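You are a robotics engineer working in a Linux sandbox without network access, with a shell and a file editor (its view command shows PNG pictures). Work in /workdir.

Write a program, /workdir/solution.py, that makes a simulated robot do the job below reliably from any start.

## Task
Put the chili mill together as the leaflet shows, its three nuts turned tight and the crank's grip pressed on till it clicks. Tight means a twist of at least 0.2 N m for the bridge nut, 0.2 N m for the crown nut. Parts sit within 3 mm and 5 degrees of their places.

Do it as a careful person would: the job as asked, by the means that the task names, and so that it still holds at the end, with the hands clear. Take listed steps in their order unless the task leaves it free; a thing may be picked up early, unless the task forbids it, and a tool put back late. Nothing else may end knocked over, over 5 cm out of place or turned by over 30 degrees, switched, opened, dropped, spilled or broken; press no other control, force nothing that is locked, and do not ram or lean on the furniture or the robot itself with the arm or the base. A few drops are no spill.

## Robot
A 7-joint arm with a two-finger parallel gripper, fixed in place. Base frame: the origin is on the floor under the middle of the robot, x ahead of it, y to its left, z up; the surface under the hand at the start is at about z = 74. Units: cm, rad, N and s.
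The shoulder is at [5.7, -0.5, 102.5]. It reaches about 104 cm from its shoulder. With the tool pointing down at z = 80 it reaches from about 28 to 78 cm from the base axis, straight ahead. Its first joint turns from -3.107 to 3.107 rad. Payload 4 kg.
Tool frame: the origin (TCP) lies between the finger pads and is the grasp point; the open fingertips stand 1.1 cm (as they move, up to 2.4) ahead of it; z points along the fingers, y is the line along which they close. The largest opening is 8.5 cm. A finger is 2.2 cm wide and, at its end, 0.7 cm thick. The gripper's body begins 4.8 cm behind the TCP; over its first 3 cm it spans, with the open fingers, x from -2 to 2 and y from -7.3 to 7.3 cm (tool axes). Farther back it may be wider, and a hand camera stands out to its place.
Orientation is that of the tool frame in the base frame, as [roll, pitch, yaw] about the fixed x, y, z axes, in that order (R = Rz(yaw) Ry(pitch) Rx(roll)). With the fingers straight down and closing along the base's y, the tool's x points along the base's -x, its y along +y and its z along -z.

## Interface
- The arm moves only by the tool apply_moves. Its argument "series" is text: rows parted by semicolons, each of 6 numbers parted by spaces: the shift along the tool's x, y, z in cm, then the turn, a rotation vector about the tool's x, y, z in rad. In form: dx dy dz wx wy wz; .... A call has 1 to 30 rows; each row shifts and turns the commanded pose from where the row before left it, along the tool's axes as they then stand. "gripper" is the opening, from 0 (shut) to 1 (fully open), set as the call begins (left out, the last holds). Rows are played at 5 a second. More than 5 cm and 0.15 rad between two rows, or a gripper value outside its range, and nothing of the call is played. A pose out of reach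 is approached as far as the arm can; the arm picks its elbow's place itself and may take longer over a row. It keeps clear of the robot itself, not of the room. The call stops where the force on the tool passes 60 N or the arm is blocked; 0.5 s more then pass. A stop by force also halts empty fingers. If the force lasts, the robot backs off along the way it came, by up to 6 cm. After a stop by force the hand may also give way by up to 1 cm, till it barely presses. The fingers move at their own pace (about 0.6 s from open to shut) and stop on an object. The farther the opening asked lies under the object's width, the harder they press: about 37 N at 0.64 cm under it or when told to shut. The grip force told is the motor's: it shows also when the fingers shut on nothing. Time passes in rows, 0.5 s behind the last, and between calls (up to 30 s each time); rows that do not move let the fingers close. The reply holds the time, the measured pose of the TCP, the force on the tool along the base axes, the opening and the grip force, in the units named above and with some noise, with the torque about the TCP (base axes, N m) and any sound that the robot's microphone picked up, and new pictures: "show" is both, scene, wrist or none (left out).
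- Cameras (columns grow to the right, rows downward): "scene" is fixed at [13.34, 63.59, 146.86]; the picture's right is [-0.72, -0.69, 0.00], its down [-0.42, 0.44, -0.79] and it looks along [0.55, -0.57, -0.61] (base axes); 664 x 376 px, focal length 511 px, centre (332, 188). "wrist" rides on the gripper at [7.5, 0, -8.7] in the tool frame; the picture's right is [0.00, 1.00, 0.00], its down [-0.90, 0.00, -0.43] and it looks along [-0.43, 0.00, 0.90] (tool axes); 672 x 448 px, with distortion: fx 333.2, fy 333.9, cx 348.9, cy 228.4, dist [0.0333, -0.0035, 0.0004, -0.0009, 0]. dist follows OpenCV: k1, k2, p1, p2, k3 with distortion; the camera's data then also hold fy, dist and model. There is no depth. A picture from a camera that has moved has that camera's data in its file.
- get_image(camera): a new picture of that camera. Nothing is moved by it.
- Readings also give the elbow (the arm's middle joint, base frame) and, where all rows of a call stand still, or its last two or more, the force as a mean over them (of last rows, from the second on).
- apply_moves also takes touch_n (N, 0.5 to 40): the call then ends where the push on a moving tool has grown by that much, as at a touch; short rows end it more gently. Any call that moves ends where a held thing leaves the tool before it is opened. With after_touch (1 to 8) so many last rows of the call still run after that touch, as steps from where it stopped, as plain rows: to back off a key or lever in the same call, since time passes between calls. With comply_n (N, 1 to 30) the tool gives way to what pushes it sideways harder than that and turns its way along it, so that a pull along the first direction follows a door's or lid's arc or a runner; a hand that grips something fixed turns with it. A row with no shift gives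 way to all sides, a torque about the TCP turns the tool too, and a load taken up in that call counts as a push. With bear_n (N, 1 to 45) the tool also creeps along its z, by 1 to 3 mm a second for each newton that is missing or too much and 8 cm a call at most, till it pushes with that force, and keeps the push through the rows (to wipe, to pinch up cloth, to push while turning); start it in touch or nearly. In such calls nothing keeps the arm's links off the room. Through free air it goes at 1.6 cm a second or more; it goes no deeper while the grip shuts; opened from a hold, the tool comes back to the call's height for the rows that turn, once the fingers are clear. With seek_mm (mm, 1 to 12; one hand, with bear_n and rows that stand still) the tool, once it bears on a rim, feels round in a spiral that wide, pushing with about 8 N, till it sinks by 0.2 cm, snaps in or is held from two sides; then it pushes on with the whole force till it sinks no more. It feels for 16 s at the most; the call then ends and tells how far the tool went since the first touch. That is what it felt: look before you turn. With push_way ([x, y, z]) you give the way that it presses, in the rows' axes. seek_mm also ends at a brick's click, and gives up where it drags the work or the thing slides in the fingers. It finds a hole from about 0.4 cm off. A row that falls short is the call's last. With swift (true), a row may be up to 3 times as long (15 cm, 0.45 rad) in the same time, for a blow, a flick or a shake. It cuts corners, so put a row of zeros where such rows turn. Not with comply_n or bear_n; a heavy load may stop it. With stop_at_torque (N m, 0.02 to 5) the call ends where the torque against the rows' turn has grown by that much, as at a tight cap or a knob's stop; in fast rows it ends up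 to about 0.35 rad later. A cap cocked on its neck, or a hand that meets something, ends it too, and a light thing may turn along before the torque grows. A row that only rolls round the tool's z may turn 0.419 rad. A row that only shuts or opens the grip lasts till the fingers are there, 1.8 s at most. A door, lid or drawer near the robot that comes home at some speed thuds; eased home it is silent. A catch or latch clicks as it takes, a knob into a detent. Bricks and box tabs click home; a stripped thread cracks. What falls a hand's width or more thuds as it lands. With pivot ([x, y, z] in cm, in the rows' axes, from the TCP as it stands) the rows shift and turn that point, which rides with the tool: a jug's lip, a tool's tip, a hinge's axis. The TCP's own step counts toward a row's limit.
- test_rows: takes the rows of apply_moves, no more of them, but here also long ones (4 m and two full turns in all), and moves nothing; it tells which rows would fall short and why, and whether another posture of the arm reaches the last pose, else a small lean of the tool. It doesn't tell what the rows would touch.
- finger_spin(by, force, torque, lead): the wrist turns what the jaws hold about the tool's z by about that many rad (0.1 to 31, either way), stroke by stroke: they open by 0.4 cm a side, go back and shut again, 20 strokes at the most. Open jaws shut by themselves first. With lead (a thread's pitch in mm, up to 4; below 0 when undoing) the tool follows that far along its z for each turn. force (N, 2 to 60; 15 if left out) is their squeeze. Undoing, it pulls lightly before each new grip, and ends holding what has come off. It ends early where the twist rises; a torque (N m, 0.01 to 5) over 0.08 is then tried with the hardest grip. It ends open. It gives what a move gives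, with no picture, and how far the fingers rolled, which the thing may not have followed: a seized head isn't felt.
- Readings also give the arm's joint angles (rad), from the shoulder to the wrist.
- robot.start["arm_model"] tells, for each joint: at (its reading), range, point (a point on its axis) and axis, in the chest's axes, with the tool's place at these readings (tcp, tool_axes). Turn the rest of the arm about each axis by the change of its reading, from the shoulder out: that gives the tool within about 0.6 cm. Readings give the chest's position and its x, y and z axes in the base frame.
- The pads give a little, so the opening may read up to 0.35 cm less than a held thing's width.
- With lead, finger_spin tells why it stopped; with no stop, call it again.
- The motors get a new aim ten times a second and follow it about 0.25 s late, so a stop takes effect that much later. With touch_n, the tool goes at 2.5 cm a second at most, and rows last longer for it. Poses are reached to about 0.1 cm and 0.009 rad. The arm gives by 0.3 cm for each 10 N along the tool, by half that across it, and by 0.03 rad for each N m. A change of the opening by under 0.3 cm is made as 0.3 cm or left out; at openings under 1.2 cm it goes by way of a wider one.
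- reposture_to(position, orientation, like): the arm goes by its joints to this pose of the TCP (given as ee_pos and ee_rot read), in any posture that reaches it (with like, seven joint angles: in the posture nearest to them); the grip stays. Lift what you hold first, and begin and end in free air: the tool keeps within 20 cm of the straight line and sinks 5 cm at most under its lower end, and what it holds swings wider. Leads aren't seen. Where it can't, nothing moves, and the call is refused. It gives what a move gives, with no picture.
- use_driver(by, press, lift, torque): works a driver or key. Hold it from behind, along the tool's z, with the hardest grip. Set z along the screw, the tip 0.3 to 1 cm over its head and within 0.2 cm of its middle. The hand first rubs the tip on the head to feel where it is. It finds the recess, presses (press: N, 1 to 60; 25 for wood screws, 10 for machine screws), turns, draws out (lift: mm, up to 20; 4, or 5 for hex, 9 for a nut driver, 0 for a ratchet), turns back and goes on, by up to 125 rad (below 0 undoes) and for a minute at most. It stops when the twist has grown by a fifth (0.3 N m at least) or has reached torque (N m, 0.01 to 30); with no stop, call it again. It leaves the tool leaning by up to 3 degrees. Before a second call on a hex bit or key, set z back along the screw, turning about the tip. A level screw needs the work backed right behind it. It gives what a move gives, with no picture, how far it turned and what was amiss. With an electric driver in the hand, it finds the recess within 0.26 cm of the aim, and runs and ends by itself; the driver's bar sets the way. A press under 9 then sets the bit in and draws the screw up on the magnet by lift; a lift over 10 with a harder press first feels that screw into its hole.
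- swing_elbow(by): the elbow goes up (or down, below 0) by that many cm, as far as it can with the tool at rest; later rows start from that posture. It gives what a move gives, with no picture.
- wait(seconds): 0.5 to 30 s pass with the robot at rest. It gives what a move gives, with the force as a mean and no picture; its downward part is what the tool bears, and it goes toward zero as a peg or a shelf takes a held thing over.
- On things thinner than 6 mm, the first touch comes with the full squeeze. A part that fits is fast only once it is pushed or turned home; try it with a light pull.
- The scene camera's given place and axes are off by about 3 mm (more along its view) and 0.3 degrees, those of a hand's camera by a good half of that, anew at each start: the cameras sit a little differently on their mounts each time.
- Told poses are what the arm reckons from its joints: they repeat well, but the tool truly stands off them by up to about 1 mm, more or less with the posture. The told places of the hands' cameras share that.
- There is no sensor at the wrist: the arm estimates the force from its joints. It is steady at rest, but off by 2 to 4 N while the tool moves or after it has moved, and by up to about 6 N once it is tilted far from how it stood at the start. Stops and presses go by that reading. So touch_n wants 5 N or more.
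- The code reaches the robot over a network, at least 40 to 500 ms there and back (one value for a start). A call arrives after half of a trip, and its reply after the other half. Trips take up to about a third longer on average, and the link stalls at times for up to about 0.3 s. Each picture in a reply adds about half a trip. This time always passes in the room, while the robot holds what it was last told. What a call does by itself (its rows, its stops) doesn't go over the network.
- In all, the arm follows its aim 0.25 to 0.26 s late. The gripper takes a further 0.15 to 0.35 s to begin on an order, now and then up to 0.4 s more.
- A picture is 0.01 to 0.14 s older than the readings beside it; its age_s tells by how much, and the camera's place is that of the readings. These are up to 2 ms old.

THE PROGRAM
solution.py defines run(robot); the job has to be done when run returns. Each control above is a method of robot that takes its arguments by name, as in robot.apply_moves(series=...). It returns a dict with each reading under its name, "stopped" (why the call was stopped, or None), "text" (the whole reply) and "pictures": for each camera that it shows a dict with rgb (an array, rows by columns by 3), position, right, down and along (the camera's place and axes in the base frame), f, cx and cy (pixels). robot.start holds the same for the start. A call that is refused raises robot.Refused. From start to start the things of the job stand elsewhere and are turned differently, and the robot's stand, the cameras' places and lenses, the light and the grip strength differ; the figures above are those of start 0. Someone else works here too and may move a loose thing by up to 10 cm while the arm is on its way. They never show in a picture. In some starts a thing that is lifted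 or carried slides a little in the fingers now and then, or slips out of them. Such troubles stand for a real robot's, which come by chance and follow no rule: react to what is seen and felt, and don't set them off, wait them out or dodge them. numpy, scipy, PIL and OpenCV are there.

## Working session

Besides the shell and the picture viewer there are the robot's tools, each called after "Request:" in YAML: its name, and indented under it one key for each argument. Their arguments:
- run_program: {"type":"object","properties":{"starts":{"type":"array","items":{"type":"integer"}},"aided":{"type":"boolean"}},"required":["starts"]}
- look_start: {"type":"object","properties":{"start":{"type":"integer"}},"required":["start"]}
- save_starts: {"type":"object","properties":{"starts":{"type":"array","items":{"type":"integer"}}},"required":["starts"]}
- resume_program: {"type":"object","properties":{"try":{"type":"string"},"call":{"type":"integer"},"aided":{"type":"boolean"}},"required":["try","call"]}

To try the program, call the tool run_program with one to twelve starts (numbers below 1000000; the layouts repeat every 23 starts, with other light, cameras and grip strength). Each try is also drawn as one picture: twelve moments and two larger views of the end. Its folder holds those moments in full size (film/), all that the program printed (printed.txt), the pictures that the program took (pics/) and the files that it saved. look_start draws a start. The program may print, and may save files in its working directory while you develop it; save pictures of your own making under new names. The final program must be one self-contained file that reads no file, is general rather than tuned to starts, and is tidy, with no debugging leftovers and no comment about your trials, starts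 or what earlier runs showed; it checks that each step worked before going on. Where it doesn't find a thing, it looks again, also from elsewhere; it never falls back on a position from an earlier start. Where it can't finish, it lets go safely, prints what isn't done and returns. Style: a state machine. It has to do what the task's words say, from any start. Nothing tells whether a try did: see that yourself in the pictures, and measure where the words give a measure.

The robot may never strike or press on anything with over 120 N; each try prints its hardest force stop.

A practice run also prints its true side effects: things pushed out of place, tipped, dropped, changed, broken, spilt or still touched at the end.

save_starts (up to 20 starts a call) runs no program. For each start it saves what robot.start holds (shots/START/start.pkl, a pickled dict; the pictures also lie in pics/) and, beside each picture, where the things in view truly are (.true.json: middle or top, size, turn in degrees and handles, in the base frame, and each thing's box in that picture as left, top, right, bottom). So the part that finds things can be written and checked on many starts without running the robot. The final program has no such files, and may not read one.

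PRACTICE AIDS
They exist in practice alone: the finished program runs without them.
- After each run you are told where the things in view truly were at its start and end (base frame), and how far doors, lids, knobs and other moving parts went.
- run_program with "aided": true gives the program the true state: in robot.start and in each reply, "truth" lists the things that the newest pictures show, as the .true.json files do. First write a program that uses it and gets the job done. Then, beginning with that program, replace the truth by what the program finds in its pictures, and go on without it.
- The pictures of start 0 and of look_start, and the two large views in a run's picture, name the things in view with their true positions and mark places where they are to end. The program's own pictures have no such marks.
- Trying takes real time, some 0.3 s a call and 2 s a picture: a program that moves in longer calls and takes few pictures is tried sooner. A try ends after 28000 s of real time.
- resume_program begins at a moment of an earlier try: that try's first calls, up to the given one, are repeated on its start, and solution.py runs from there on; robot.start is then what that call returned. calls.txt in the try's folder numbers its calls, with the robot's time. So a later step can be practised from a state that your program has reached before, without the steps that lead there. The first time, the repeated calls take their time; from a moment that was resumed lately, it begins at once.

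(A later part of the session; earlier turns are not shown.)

Request:
run_program:
  starts: [227,228,229,230,231,232,233,234,235,236,237,238]
  aided: false

```text
start 227: the program ran to its end; ended at 1768 s after 576 calls; force stops 0; side effects: none; picture: runs/026_start227/film.png
truly, at the start (base frame, cm): mill case middle [39.8, -55.1, 84.3], turned -135.0 degrees; spice till middle [27.3, -40.6, 76.5], turned 164.0 degrees; cone burr middle [47.0, -46.3, 76.8], turned -59.0 degrees; ring burr middle [55.6, -49.7, 76.2], turned 126.0 degrees; spacer sleeve middle [37.3, -37.4, 76.9], turned 103.0 degrees; mill hopper middle [53.9, -36.6, 78.1], turned 37.0 degrees; mill bridge middle [32.1, -76.4, 76.6], turned -135.0 degrees; thrust washer middle [16.9, -68.9, 76.2], turned -135.0 degrees; setting collar middle [5.3, -40.6, 74.5], turned 54.0 degrees; mill crank middle [19.9, -76.1, 76.3], turned -115.0 degrees; bridge nut middle [3.7, -65.0, 74.7], turned 83.0 degrees; bridge nut middle [17.1, -58.0, 75.9], turned -111.0 degrees; crown nut middle [20.8, -51.5, 76.3], turned 8.0 degrees; crank grip middle [11.3, -53.2, 75.4], turned 137.0 degrees; mill board middle [38.5, -53.7, 75.2], turned -135.0 degrees
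truly, at the end (base frame, cm): mill case middle [39.9, -55.1, 84.3], turned -135.0 degrees; spice till middle [40.5, -55.8, 78.2], turned -136.0 degrees; cone burr middle [41.7, -57.0, 83.3], turned 53.0 degrees; ring burr middle [41.8, -57.0, 82.7], turned 122.0 degrees; spacer sleeve middle [41.7, -57.0, 86.6], turned 88.0 degrees; mill hopper middle [41.8, -57.0, 85.3], turned 93.0 degrees; mill bridge middle [41.7, -57.0, 88.9], turned -136.0 degrees; setting collar middle [41.8, -56.9, 90.3], turned 143.0 degrees; mill crank middle [41.5, -60.8, 92.6], turned -93.0 degrees; bridge nut middle [37.7, -61.0, 90.0], turned 118.0 degrees; bridge nut middle [45.7, -52.9, 90.0], turned -18.0 degrees; crown nut middle [41.7, -56.9, 93.5], turned -42.0 degrees; crank grip middle [41.3, -64.9, 94.4], turned 178.0 degrees; mill board middle [38.5, -53.7, 75.2], turned -135.0 degrees
carry: the arm did not get there: stopped in row 7: the held thing left the tool; the commanded pose is now the measured one
carry: the arm did not get there: stopped in row 8: the held thing left the tool; the commanded pose is now the measured one
lift: the arm did not get there: stopped in row 4: the held thing left the tool; the commanded pose is now the measured one
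the mill is put together

start 228: the program ran to its end; ended at 1394 s after 440 calls; force stops 0; side effects: none; picture: runs/026_start228/film.png
truly, at the start (base frame, cm): mill case middle [67.2, -0.8, 84.3], turned -90.0 degrees; spice till middle [48.8, 15.9, 76.7], turned 140.0 degrees; cone burr middle [64.6, 11.2, 76.8], turned -34.0 degrees; ring burr middle [76.2, 13.7, 76.2], turned -90.0 degrees; spacer sleeve middle [57.0, 30.3, 75.7], turned -121.0 degrees; mill hopper middle [68.0, 28.9, 78.1], turned 29.0 degrees; mill bridge middle [76.7, -21.3, 76.6], turned -90.0 degrees; thrust washer middle [60.7, -26.8, 76.2], turned -90.0 degrees; setting collar middle [54.7, -23.6, 75.7], turned 7.0 degrees; mill crank middle [68.0, -12.3, 76.6], turned -178.0 degrees; bridge nut middle [46.6, -31.1, 74.7], turned -1.0 degrees; bridge nut middle [55.4, -32.0, 75.0], turned -71.0 degrees; crown nut middle [51.3, -5.7, 76.3], turned 68.0 degrees; crank grip middle [45.5, -16.9, 75.4], turned -144.0 degrees; mill board middle [65.2, -0.8, 75.2], turned -90.0 degrees
truly, at the end (base frame, cm): mill case middle [67.2, -0.8, 84.3], turned -90.0 degrees; spice till middle [68.1, -0.7, 78.2], turned -90.0 degrees; cone burr middle [69.8, -0.8, 83.3], turned 45.0 degrees; ring burr middle [69.8, -0.8, 82.7], turned -29.0 degrees; mill hopper middle [69.7, -0.7, 85.3], turned 91.0 degrees; mill bridge middle [69.8, -0.9, 88.9], turned 90.0 degrees; setting collar middle [69.7, -0.7, 90.3], turned -48.0 degrees; mill crank middle [72.3, -3.7, 92.6], turned -49.0 degrees; bridge nut middle [69.7, 4.9, 90.0], turned -19.0 degrees; bridge nut middle [69.7, -6.5, 90.0], turned -7.0 degrees; crown nut middle [69.7, -0.8, 93.5], turned 55.0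 degrees; crank grip middle [75.0, -6.8, 94.4], turned -53.0 degrees; mill board middle [65.2, -0.8, 75.2], turned -90.0 degrees
the mill is put together

start 229: the program ran to its end; ended at 1743 s after 599 calls; force stops 0; side effects: none; picture: runs/026_start229/film.png
truly, at the start (base frame, cm): mill case middle [62.2, 14.2, 84.3], turned -90.0 degrees; spice till middle [44.3, 31.6, 76.7], turned -27.0 degrees; cone burr middle [57.2, 34.1, 76.8], turned -144.0 degrees; ring burr middle [71.2, 28.7, 76.2], turned -90.0 degrees; spacer sleeve middle [47.3, 42.5, 76.9], turned -120.0 degrees; mill hopper middle [60.6, 43.9, 78.1], turned 107.0 degrees; mill bridge middle [71.7, -6.3, 76.6], turned -90.0 degrees; thrust washer middle [55.7, -11.8, 76.2], turned -90.0 degrees; setting collar middle [47.6, -14.2, 75.7], turned 1.0 degrees; mill crank middle [61.6, -18.5, 75.9], turned 147.0 degrees; bridge nut middle [42.2, -13.8, 74.7], turned 128.0 degrees; bridge nut middle [42.4, 7.3, 74.7], turned 47.0 degrees; crown nut middle [49.7, 21.5, 76.3], turned -75.0 degrees; crank grip middle [39.4, 2.1, 75.4], turned -166.0 degrees; mill board middle [60.2, 14.2, 75.2], turned -90.0 degrees
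truly, at the end (base frame, cm): mill case middle [62.2, 14.2, 84.3], turned -90.0 degrees; spice till middle [63.1, 14.3, 78.2], turned -90.0 degrees; cone burr middle [64.7, 14.2, 83.3], turned -179.0 degrees; ring burr middle [64.7, 14.2, 82.7], turned -39.0 degrees; spacer sleeve middle [64.8, 14.2, 86.6], turned 137.0 degrees; mill hopper middle [64.7, 14.1, 85.3], turned -23.0 degrees; mill bridge middle [64.7, 14.2, 88.9], turned 90.0 degrees; setting collar middle [64.8, 14.2, 90.3], turned 58.0 degrees; mill crank middle [67.3, 11.3, 92.6], turned -50.0 degrees; bridge nut middle [64.7, 19.9, 90.0], turned 150.0 degrees; bridge nut middle [64.7, 8.5, 90.0], turned 41.0 degrees; crown nut middle [64.7, 14.2, 93.5], turned -12.0 degrees; crank grip middle [69.9, 8.2, 94.4], turned 116.0 degrees; mill board middle [60.2, 14.2, 75.2], turned -90.0 degrees
carry: the arm did not get there: stopped in row 14: the held thing left the tool; the commanded pose is now the measured one
carry: the arm did not get there: stopped in row 6: the held thing left the tool; the commanded pose is now the measured one
carry: the arm did not get there: stopped in row 11: the held thing left the tool; the commanded pose is now the measured one
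the mill is put together

start 230: the program ran to its end; ended at 1466 s after 431 calls; force stops 0; side effects: none; picture: runs/026_start230/film.png
truly, at the start (base frame, cm): mill case middle [67.2, -0.8, 84.3], turned -90.0 degrees; spice till middle [45.6, 4.6, 75.5], turned 1.0 degrees; cone burr middle [68.7, 13.2, 76.8], turned -90.0 degrees; ring burr middle [74.0, 22.3, 76.2], turned 62.0 degrees; spacer sleeve middle [54.1, 30.1, 75.7], turned -58.0 degrees; mill hopper middle [72.9, 33.4, 76.9], turned -98.0 degrees; mill bridge middle [76.7, -21.3, 76.6], turned -90.0 degrees; thrust washer middle [60.7, -26.8, 76.2], turned -90.0 degrees; setting collar middle [46.6, -29.3, 74.5], turned 47.0 degrees; mill crank middle [69.2, -19.7, 77.0], turned -90.0 degrees; bridge nut middle [44.4, -11.3, 74.7], turned 30.0 degrees; bridge nut middle [58.0, -16.3, 75.9], turned 87.0 degrees; crown nut middle [44.3, -16.3, 75.1], turned 166.0 degrees; crank grip middle [54.3, -9.8, 76.6], turned -146.0 degrees
truly, at the end (base frame, cm): mill case middle [67.2, -0.8, 84.3], turned -90.0 degrees; spice till middle [68.1, -0.8, 78.2], turned -90.0 degrees; ring burr middle [69.7, -0.7, 82.7], turned 39.0 degrees; spacer sleeve middle [69.7, -0.7, 86.6], turned 15.0 degrees; mill hopper middle [69.7, -0.6, 85.3], turned -38.0 degrees; mill bridge middle [69.8, -0.7, 88.9], turned 90.0 degrees; setting collar middle [69.7, -0.7, 90.3], turned 45.0 degrees; mill crank middle [72.3, -3.7, 92.6], turned -49.0 degrees; bridge nut middle [69.7, -6.5, 90.0], turned 78.0 degrees; bridge nut middle [69.7, 4.9, 90.0], turned 167.0 degrees; crown nut middle [69.7, -0.8, 93.5], turned 129.0 degrees; crank grip middle [74.9, -6.8, 94.4], turned 158.0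 degrees; mill board middle [65.2, -0.8, 75.2], turned -90.0 degrees
the mill is put together

start 231: the program ran to its end; ended at 1362 s after 445 calls; force stops 0; side effects: none; picture: runs/026_start231/film.png
truly, at the start (base frame, cm): mill case middle [62.2, 14.2, 84.3], turned -90.0 degrees; spice till middle [41.1, 25.9, 76.2], turned -11.0 degrees; cone burr middle [56.0, 45.6, 76.2], turned -140.0 degrees; ring burr middle [71.3, 30.2, 76.2], turned 40.0 degrees; spacer sleeve middle [55.3, 28.1, 76.9], turned 36.0 degrees; mill hopper middle [65.4, 41.2, 78.1], turned 83.0 degrees; mill bridge middle [71.7, -6.3, 76.6], turned -90.0 degrees; thrust washer middle [55.7, -11.8, 76.2], turned -90.0 degrees; setting collar middle [43.2, -8.7, 75.3], turned 35.0 degrees; mill crank middle [64.1, -4.1, 76.6], turned -2.0 degrees; bridge nut middle [45.1, -18.0, 74.7], turned 1.0 degrees; bridge nut middle [50.1, -14.7, 75.9], turned -135.0 degrees; crown nut middle [48.1, 14.9, 76.3], turned 10.0 degrees; crank grip middle [41.1, 4.5, 75.4], turned -151.0 degrees; mill board middle [60.2, 14.2, 75.2], turned -90.0 degrees
truly, at the end (base frame, cm): mill case middle [62.2, 14.2, 84.3], turned -90.0 degrees; spice till middle [63.1, 14.2, 78.2], turned -90.0 degrees; cone burr middle [64.7, 14.2, 83.3], turned 134.0 degrees; ring burr middle [64.6, 14.2, 82.7], turned -77.0 degrees; mill hopper middle [64.7, 14.1, 85.3], turned -25.0 degrees; mill bridge middle [64.7, 14.2, 88.9], turned 90.0 degrees; setting collar middle [64.7, 14.3, 90.3], turned -33.0 degrees; mill crank middle [67.2, 11.2, 92.6], turned -50.0 degrees; bridge nut middle [64.7, 8.5, 90.0], turned 110.0 degrees; bridge nut middle [64.7, 19.9, 90.0], turned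 147.0 degrees; crown nut middle [64.7, 14.2, 93.5], turned -26.0 degrees; crank grip middle [69.8, 8.1, 94.4], turned 162.0 degrees; mill board middle [60.2, 14.2, 75.2], turned -90.0 degrees
the mill is put together

start 232: the program ran to its end; ended at 1623 s after 461 calls; force stops 0; side effects: none; picture: runs/026_start232/film.png
truly, at the start (base frame, cm): mill case middle [67.2, -10.8, 84.3], turned -90.0 degrees; spice till middle [48.2, 5.6, 76.5], turned -13.0 degrees; cone burr middle [61.3, 21.0, 76.1], turned 29.0 degrees; ring burr middle [71.8, 3.9, 76.2], turned 89.0 degrees; spacer sleeve middle [56.5, 17.1, 76.9], turned -173.0 degrees; mill hopper middle [73.7, 22.4, 77.5], turned -173.0 degrees; mill bridge middle [76.7, -31.3, 76.6], turned -90.0 degrees; thrust washer middle [60.7, -36.8, 76.2], turned -90.0 degrees; setting collar middle [51.6, -29.7, 75.7], turned 140.0 degrees; mill crank middle [67.5, -24.9, 76.6], turned 58.0 degrees; bridge nut middle [53.1, -10.4, 75.9], turned 118.0 degrees; bridge nut middle [45.5, -30.8, 74.7], turned -145.0 degrees; crown nut middle [45.7, -11.8, 75.1], turned -65.0 degrees; crank grip middle [51.8, -16.9, 76.6], turned 95.0 degrees; mill board middle [65.2, -10.8, 75.2], turned -90.0 degrees
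truly, at the end (base frame, cm): mill case middle [67.2, -10.7, 84.3], turned -90.0 degrees; spice till middle [68.1, -10.8, 78.2], turned -90.0 degrees; cone burr middle [69.8, -10.7, 83.3], turned -57.0 degrees; ring burr middle [69.8, -10.7, 82.7], turned 175.0 degrees; spacer sleeve middle [69.8, -10.7, 86.6], turned 78.0 degrees; mill hopper middle [69.8, -10.6, 85.3], turned -173.0 degrees; mill bridge middle [69.8, -10.7, 88.9], turned -90.0 degrees; setting collar middle [69.7, -10.7, 90.3], turned 109.0 degrees; mill crank middle [72.2, -13.8, 92.6], turned -51.0 degrees; bridge nut middle [69.7, -5.0, 90.0], turned 61.0 degrees; bridge nut middle [69.7, -16.4, 90.0], turned -133.0 degrees; crown nut middle [69.7, -10.7, 93.5], turned -123.0 degrees; crank grip middle [74.8, -16.9, 94.4], turned -12.0 degrees; mill board middle [65.2, -10.8, 75.2], turned -90.0 degrees
the mill is put together

start 233: the program ran to its end; ended at 1419 s after 453 calls; force stops 0; side effects: none; picture: runs/026_start233/film.png
truly, at the start (base frame, cm): mill case middle [62.8, -11.2, 84.3], turned 6.0 degrees; spice till middle [44.6, 8.9, 76.7], turned -40.0 degrees; cone burr middle [63.1, 4.8, 76.8], turned -108.0 degrees; ring burr middle [71.2, 3.7, 76.2], turned -90.0 degrees; spacer sleeve middle [49.8, -6.1, 76.9], turned 122.0 degrees; mill hopper middle [69.0, 22.6, 76.9], turned -150.0 degrees; mill bridge middle [71.7, -31.3, 76.6], turned -90.0 degrees; thrust washer middle [55.7, -36.8, 76.2], turned -90.0 degrees; setting collar middle [53.0, -47.2, 74.5], turned -17.0 degrees; mill crank middle [76.8, -38.3, 75.9], turned -99.0 degrees; bridge nut middle [39.2, -30.1, 74.7], turned 36.0 degrees; bridge nut middle [42.8, -23.3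, 74.7], turned 102.0 degrees; crown nut middle [48.6, -17.8, 76.3], turned -172.0 degrees; crank grip middle [41.5, -2.7, 75.4], turned -69.0 degrees; mill board middle [60.2, -10.8, 75.2], turned -90.0 degrees
truly, at the end (base frame, cm): mill case middle [62.8, -11.2, 84.3], turned 6.0 degrees; spice till middle [62.7, -10.2, 78.2], turned 6.0 degrees; cone burr middle [62.5, -8.6, 83.3], turned 106.0 degrees; ring burr middle [62.6, -8.6, 82.7], turned 91.0 degrees; spacer sleeve middle [62.5, -8.7, 86.6], turned -28.0 degrees; mill hopper middle [62.6, -8.5, 85.3], turned 180.0 degrees; mill bridge middle [62.5, -8.7, 88.9], turned 6.0 degrees; setting collar middle [62.5, -8.7, 90.3], turned -92.0 degrees; mill crank middle [65.2, -5.8, 92.6], turned 46.0 degrees; bridge nut middle [68.2, -8.0, 90.0], turned 33.0 degrees; bridge nut middle [56.9, -9.3, 90.0], turned -168.0 degrees; crown nut middle [62.5, -8.6, 93.5], turned 79.0 degrees; crank grip middle [68.0, -2.9, 94.4], turned -122.0 degrees; mill board middle [60.2, -10.8, 75.2], turned -90.0 degrees; leaflet middle [87.9, 16.0, 87.3], turned -90.0 degrees
the mill is put together

start 234: the program ran to its end; ended at 1768 s after 604 calls; force stops 0; side effects: none; picture: runs/026_start234/film.png
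truly, at the start (base frame, cm): mill case middle [60.8, -10.4, 84.3], turned 4.0 degrees; spice till middle [45.8, -3.9, 76.3], turned 29.0 degrees; cone burr middle [62.1, 18.4, 76.8], turned -21.0 degrees; ring burr middle [75.0, -6.6, 76.2], turned 92.0 degrees; spacer sleeve middle [51.9, 15.5, 76.9], turned -95.0 degrees; mill hopper middle [74.9, 7.8, 78.1], turned -171.0 degrees; mill bridge middle [76.7, -31.3, 76.6], turned -90.0 degrees; thrust washer middle [60.7, -36.8, 76.2], turned -90.0 degrees; setting collar middle [45.0, -32.1, 74.5], turned -143.0 degrees; mill crank middle [67.2, -26.6, 76.6], turned -16.0 degrees; bridge nut middle [53.4, -34.9, 75.9], turned -68.0 degrees; bridge nut middle [45.9, -42.9, 74.7], turned -94.0 degrees; crown nut middle [45.5, -22.5, 75.1], turned 24.0 degrees; crank grip middle [57.1, -28.9, 76.6], turned -168.0 degrees
truly, at the end (base frame, cm): mill case middle [60.8, -10.4, 84.3], turned 4.0 degrees; cone burr middle [60.7, -7.8, 83.3], turned 57.0 degrees; ring burr middle [60.7, -7.9, 82.7], turned 37.0 degrees; spacer sleeve middle [60.7, -7.8, 86.6], turned -150.0 degrees; mill hopper middle [60.8, -7.9, 85.3], turned 170.0 degrees; mill bridge middle [60.7, -7.9, 88.9], turned 3.0 degrees; setting collar middle [60.6, -7.9, 90.3], turned -60.0 degrees; mill crank middle [63.4, -5.1, 92.6], turned 44.0 degrees; bridge nut middle [55.0, -8.2, 90.0], turned 52.0 degrees; bridge nut middle [66.3, -7.5, 90.0], turned -41.0 degrees; crown nut middle [60.7, -7.9, 93.5], turned -51.0 degrees; crank grip middle [66.4, -2.3, 94.4], turned 75.0 degrees; mill board middle [65.2, -10.8, 75.2], turned -90.0 degrees
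carry: the ring cannot be put down as it is held
carry: the arm did not get there: stopped in row 4: the held thing left the tool; the commanded pose is now the measured one
carry: the arm did not get there: stopped in row 25: the held thing left the tool; the commanded pose is now the measured one
the mill is put together

start 235: the program ran to its end; ended at 1587 s after 517 calls; force stops 0; side effects: none; picture: runs/026_start235/film.png
truly, at the start (base frame, cm): mill case middle [74.9, 21.5, 84.1], turned 180.0 degrees; spice till middle [40.2, 35.2, 76.2], turned -146.0 degrees; cone burr middle [62.5, 28.5, 76.8], turned 124.0 degrees; ring burr middle [70.9, 35.9, 76.2], turned 98.0 degrees; spacer sleeve middle [46.3, 52.0, 76.9], turned 5.0 degrees; mill hopper middle [59.8, 38.1, 78.1], turned -68.0 degrees; mill bridge middle [71.7, 3.7, 76.6], turned -90.0 degrees; thrust washer middle [55.7, -1.8, 76.2], turned -90.0 degrees; setting collar middle [48.0, 15.8, 75.7], turned -37.0 degrees; mill crank middle [59.3, -9.9, 75.4], turned 166.0 degrees; bridge nut middle [47.1, 24.5, 75.9], turned 166.0 degrees; bridge nut middle [52.9, 23.6, 75.9], turned 18.0 degrees; crown nut middle [50.3, 7.2, 76.3], turned 25.0 degrees; crank grip middle [37.3, -2.8, 75.4], turned -28.0 degrees; mill board middle [60.2, 24.2, 75.2], turned -90.0 degrees
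truly, at the end (base frame, cm): mill case middle [66.8, 19.7, 84.3], turned 148.0 degrees; spice till middle [66.3, 18.9, 78.2], turned 148.0 degrees; cone burr middle [65.4, 17.6, 83.3], turned 30.0 degrees; ring burr middle [65.5, 17.5, 82.7], turned 68.0 degrees; spacer sleeve middle [65.5, 17.5, 86.6], turned -91.0 degrees; mill hopper middle [65.6, 17.6, 85.3], turned -90.0 degrees; mill bridge middle [65.4, 17.6, 88.9], turned -32.0 degrees; setting collar middle [65.5, 17.5, 90.3], turned -51.0 degrees; mill crank middle [61.5, 17.0, 92.6], turned -172.0 degrees; bridge nut middle [60.6, 20.6, 90.0], turned 166.0 degrees; bridge nut middle [70.2, 14.5, 90.0], turned -5.0 degrees; crown nut middle [65.4, 17.5, 93.5], turned -35.0 degrees; crank grip middle [57.5, 16.4, 94.4], turned -41.0 degrees; mill board middle [60.2, 24.2, 75.2], turned -90.0 degrees
carry: the arm did not get there: stopped in row 7: the held thing left the tool; the commanded pose is now the measured one
the mill is put together

start 236: the program ran to its end; ended at 1709 s after 522 calls; force stops 0; side effects: none; picture: runs/026_start236/film.png
truly, at the start (base frame, cm): mill case middle [62.2, -5.8, 84.3], turned -90.0 degrees; spice till middle [41.7, -10.7, 76.3], turned -64.0 degrees; cone burr middle [74.9, -2.5, 76.8], turned -114.0 degrees; ring burr middle [56.4, 12.5, 76.2], turned 122.0 degrees; spacer sleeve middle [54.4, 18.4, 76.9], turned -179.0 degrees; mill hopper middle [66.2, 24.1, 78.1], turned 170.0 degrees; mill bridge middle [71.7, -26.3, 76.6], turned -90.0 degrees; thrust washer middle [55.7, -31.8, 76.2], turned -90.0 degrees; setting collar middle [54.2, -17.6, 75.7], turned 38.0 degrees; mill crank middle [56.1, -40.1, 75.4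], turned 168.0 degrees; bridge nut middle [46.9, 8.8, 75.9], turned 177.0 degrees; bridge nut middle [49.1, -3.1, 75.9], turned -86.0 degrees; crown nut middle [48.3, -27.5, 76.3], turned 42.0 degrees; crank grip middle [39.1, -36.1, 75.4], turned 30.0 degrees; mill board middle [60.2, -5.8, 75.2], turned -90.0 degrees
truly, at the end (base frame, cm): mill case middle [62.2, -5.8, 84.3], turned -90.0 degrees; spice till middle [63.1, -5.9, 78.2], turned -90.0 degrees; cone burr middle [64.8, -5.8, 83.3], turned -22.0 degrees; ring burr middle [64.7, -5.8, 82.7], turned -174.0 degrees; spacer sleeve middle [64.8, -5.8, 86.6], turned -94.0 degrees; mill hopper middle [64.7, -5.8, 85.3], turned 44.0 degrees; mill bridge middle [64.7, -5.7, 88.9], turned 90.0 degrees; setting collar middle [64.7, -5.8, 90.3], turned 70.0 degrees; mill crank middle [67.3, -8.7, 92.6], turned -50.0 degrees; bridge nut middle [64.7, -11.5, 90.0], turned -178.0 degrees; bridge nut middle [64.7, -0.1, 90.0], turned 180.0 degrees; crown nut middle [64.7, -5.8, 93.5], turned 20.0 degrees; crank grip middle [69.9, -11.8, 94.4], turned 56.0 degrees; mill board middle [60.2, -5.8, 75.2], turned -90.0 degrees
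carry: the arm did not get there: stopped in row 6: the held thing left the tool; the commanded pose is now the measured one
lift: the arm did not get there: stopped in row 4: the held thing left the tool; the commanded pose is now the measured one
the mill is put together

start 237: the program ran to its end; ended at 1459 s after 447 calls; force stops 0; side effects: none; picture: runs/026_start237/film.png
truly, at the start (base frame, cm): mill case middle [62.2, -0.8, 84.3], turned -90.0 degrees; spice till middle [49.0, 27.4, 76.7], turned -108.0 degrees; cone burr middle [59.5, 13.4, 76.8], turned 140.0 degrees; ring burr middle [71.2, 13.7, 76.2], turned -90.0 degrees; spacer sleeve middle [41.5, 19.7, 75.7], turned 32.0 degrees; mill hopper middle [66.2, 23.9, 78.1], turned -90.0 degrees; mill bridge middle [71.7, -21.3, 76.6], turned -90.0 degrees; thrust washer middle [55.7, -26.8, 76.2], turned -90.0 degrees; setting collar middle [43.9, -30.6, 75.4], turned -49.0 degrees; mill crank middle [65.3, -15.1, 76.6], turned -54.0 degrees; bridge nut middle [47.6, -7.7, 75.9], turned 102.0 degrees; bridge nut middle [54.6, -35.3, 74.7], turned -54.0 degrees; crown nut middle [45.5, 17.8, 76.3], turned -82.0 degrees; crank grip middle [47.6, -1.3, 76.6], turned -31.0 degrees; mill board middle [60.2, -0.8, 75.2], turned -90.0 degrees
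truly, at the end (base frame, cm): mill case middle [62.2, -0.8, 84.3], turned -90.0 degrees; spice till middle [63.0, -0.7, 78.2], turned -90.0 degrees; cone burr middle [64.8, -0.8, 83.3], turned -144.0 degrees; ring burr middle [64.8, -0.9, 82.7], turned -26.0 degrees; spacer sleeve middle [64.8, -0.8, 86.6], turned 64.0 degrees; mill hopper middle [64.8, -0.9, 85.3], turned 144.0 degrees; mill bridge middle [64.8, -0.7, 88.9], turned 90.0 degrees; setting collar middle [64.8, -0.7, 90.3], turned -110.0 degrees; mill crank middle [67.2, -3.8, 92.6], turned -50.0 degrees; bridge nut middle [64.7, 4.9, 90.0], turned 42.0 degrees; bridge nut middle [64.7, -6.5, 90.0], turned -30.0 degrees; crown nut middle [64.7, -0.8, 93.5], turned -74.0 degrees; crank grip middle [69.8, -6.9, 94.4], turned -146.0 degrees; mill board middle [60.2, -0.8, 75.2], turned -90.0 degrees; leaflet middle [88.2, 24.2, 87.3], turned -90.0 degrees
the mill is put together

start 238: the program ran to its end; ended at 1608 s after 477 calls; force stops 0; side effects: none; picture: runs/026_start238/film.png
truly, at the start (base frame, cm): mill case middle [39.8, -55.1, 84.3], turned -135.0 degrees; spice till middle [41.3, -26.1, 76.5], turned 16.0 degrees; cone burr middle [55.9, -33.5, 76.8], turned -31.0 degrees; ring burr middle [50.1, -47.5, 76.2], turned 138.0 degrees; spacer sleeve middle [26.6, -37.6, 75.7], turned -40.0 degrees; mill hopper middle [63.8, -37.8, 78.1], turned 37.0 degrees; mill bridge middle [32.1, -76.4, 76.6], turned -135.0 degrees; thrust washer middle [16.9, -68.9, 76.2], turned -135.0 degrees; setting collar middle [3.4, -69.7, 74.5], turned -113.0 degrees; mill crank middle [23.0, -68.1, 76.6], turned 48.0 degrees; bridge nut middle [28.5, -43.6, 75.9],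 turned 129.0 degrees; bridge nut middle [19.9, -47.9, 75.3], turned -135.0 degrees; crown nut middle [10.0, -75.2, 75.1], turned -111.0 degrees; crank grip middle [14.4, -57.0, 76.6], turned -39.0 degrees; mill board middle [38.5, -53.7, 75.2], turned -135.0 degrees
truly, at the end (base frame, cm): mill case middle [39.8, -55.1, 84.3], turned -135.0 degrees; spice till middle [40.5, -55.8, 78.2], turned -135.0 degrees; cone burr middle [41.7, -57.0, 83.3], turned -46.0 degrees; ring burr middle [41.6, -56.9, 82.7], turned -146.0 degrees; mill hopper middle [41.6, -57.0, 85.3], turned -5.0 degrees; mill bridge middle [41.6, -57.0, 88.9], turned -135.0 degrees; setting collar middle [41.7, -56.9, 90.3], turned -141.0 degrees; mill crank middle [41.3, -60.8, 92.6], turned -96.0 degrees; bridge nut middle [45.7, -52.9, 90.0], turned -41.0 degrees; bridge nut middle [37.6, -61.0, 90.0], turned 47.0 degrees; crown nut middle [41.6, -56.9, 93.5], turned 139.0 degrees; crank grip middle [40.8, -64.9, 94.4], turned 92.0 degrees; mill board middle [38.5, -53.7, 75.2], turned -135.0 degrees; leaflet middle [75.7, -55.0, 87.3], turned -135.0 degrees
the mill is put together
```

```bash
cd /workdir && cmp solution.py runs/026_start238/solution.py && echo same && ls runs/026_start227/film && python - <<'E'
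import cv2,numpy as np
for tag,rng in (('a',range(227,233)),('b',range(233,239))):
    ims=[]
    for s in rng:
        im=cv2.imread(f'runs/026_start{s}/film.png')[600:1000]
        im=cv2.resize(im,None,fx=0.75,fy=0.75,interpolation=cv2.INTER_AREA); cv2.putText(im,str(s),(4,22),0,0.8,(255,255,255),2); ims.append(im)
    cv2.imwrite(f'v/{tag}.png',np.vstack([np.hstack(ims[k:k+2]) for k in (0,2,4)]))
E
```

```text
same
00_0s.png
01_45s.png
02_122s.png
03_199s.png
04_355s.png
05_599s.png
06_888s.png
07_993s.png
08_1135s.png
09_1251s.png
10_1672s.png
11_1768s.png
```

View /workdir/v/a.png

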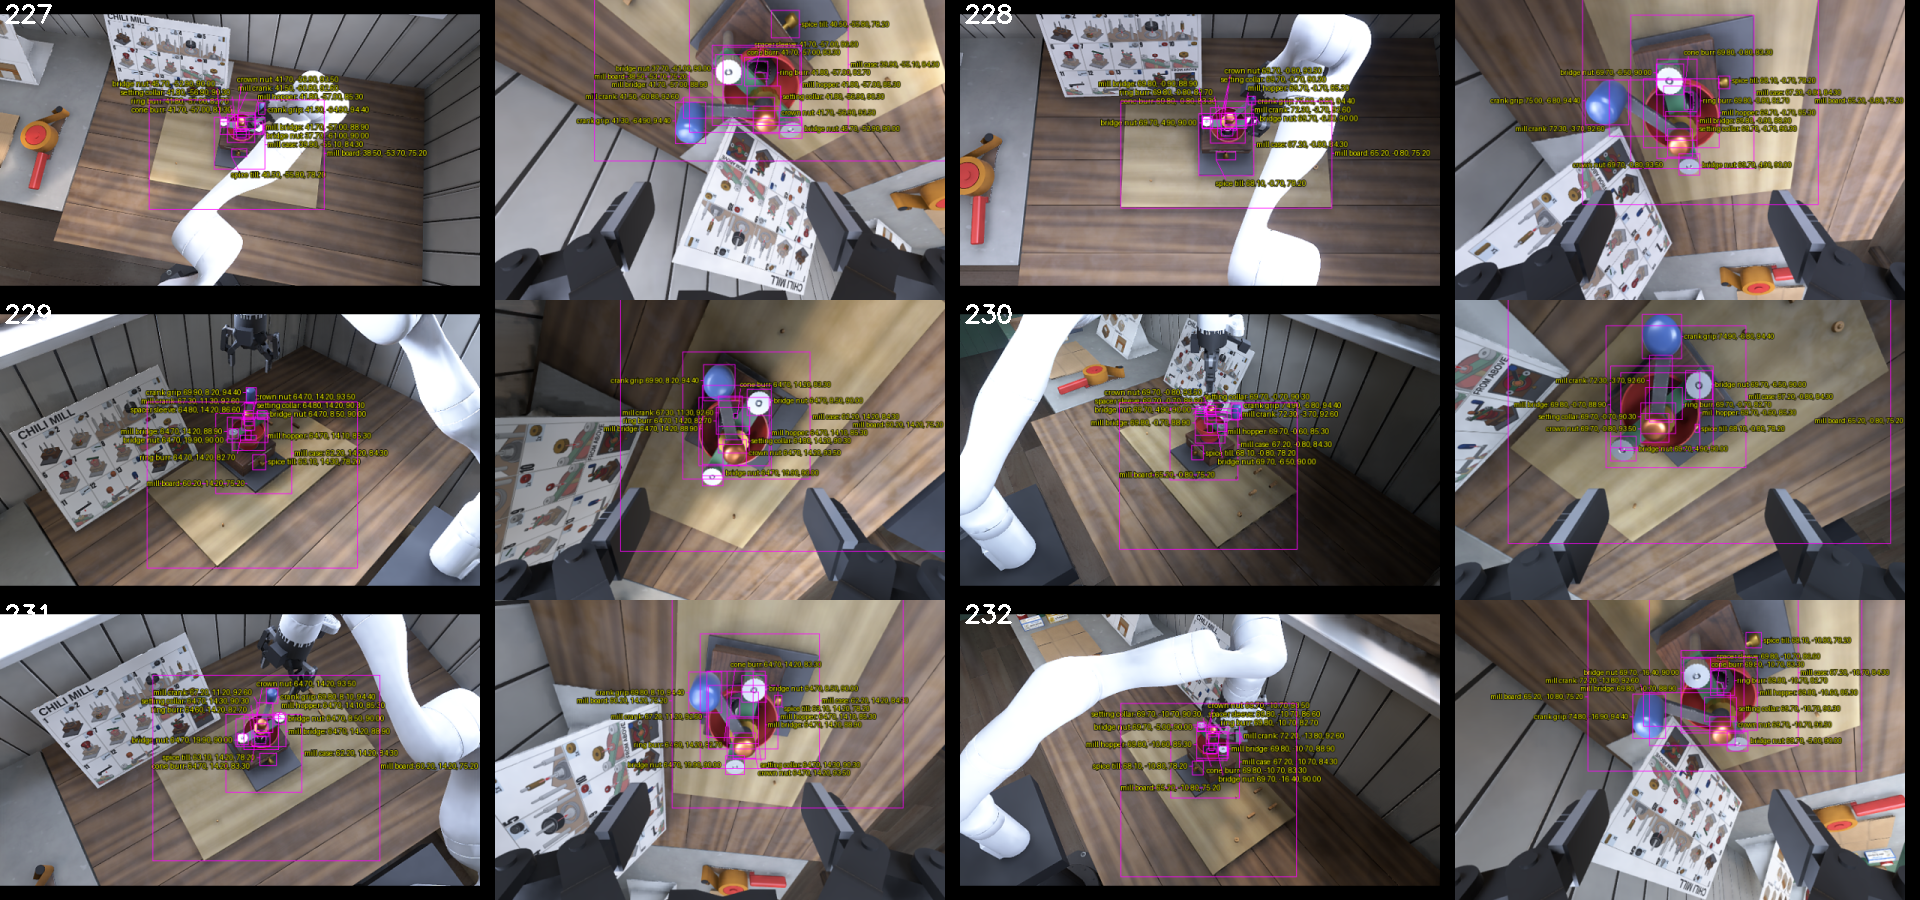

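View /workdir/v/b.png

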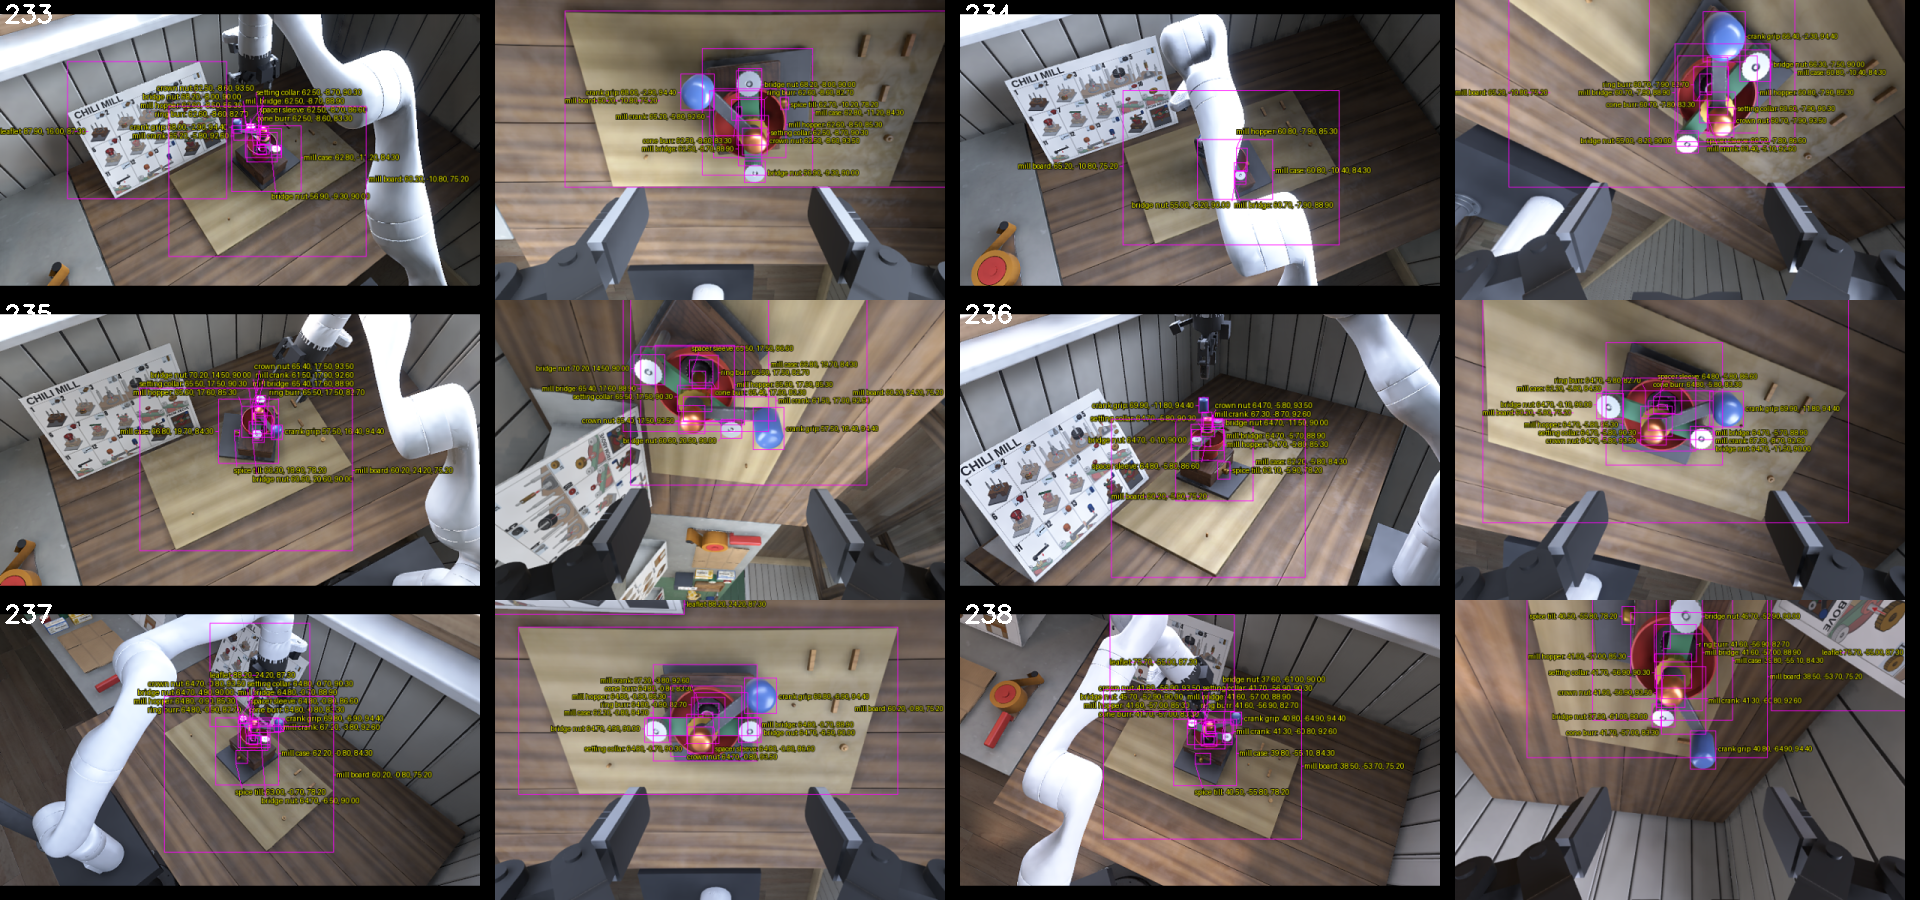

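```bash
cd /workdir && ls -la solution.py && wc -l solution.py && python3 -m py_compile solution.py && echo compiled && grep -nE "^(import|from) " solution.py; echo ---; grep -nE "open\(|pickle|imwrite|imread|np\.load|np\.save|truth|\.save\(" solution.py; echo ---; ls -d */ | head -80
```

```text
-rw-r--r-- 1 agent agent 233965 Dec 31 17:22 solution.py
3297 solution.py
compiled
1:import base64
2:import collections
3:import contextlib
4:import copy
5:import functools
6:import itertools
7:import math
8:import zlib
10:import cv2
11:import numpy as np
12:from scipy.spatial import ConvexHull
13:from scipy.spatial.transform import Rotation
---
---
__pycache__/
pics/
runs/
shots/
src/
src_015/
src_018/
src_019/
src_020/
src_021/
src_023/
src_026/
start0/
train/
v/
```

```bash
cd /workdir && find . -maxdepth 3 -name "solution.py" -newermt "2000-01-01" | while read f; do if cmp -s "$f" solution.py; then echo "same: $f"; fi; done; echo ---; grep -niE "start [0-9]|trial|batch|earlier run|debug" solution.py | head
```

```text
same: ./solution.py
same: ./runs/026_start231/solution.py
same: ./runs/026_start227/solution.py
same: ./runs/026_start238/solution.py
same: ./runs/026_start234/solution.py
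same: ./runs/026_start228/solution.py
same: ./runs/026_start237/solution.py
same: ./runs/026_start230/solution.py
same: ./runs/026_start233/solution.py
same: ./runs/026_start235/solution.py
same: ./runs/026_start236/solution.py
same: ./runs/026_start229/solution.py
same: ./runs/026_start232/solution.py
---
```

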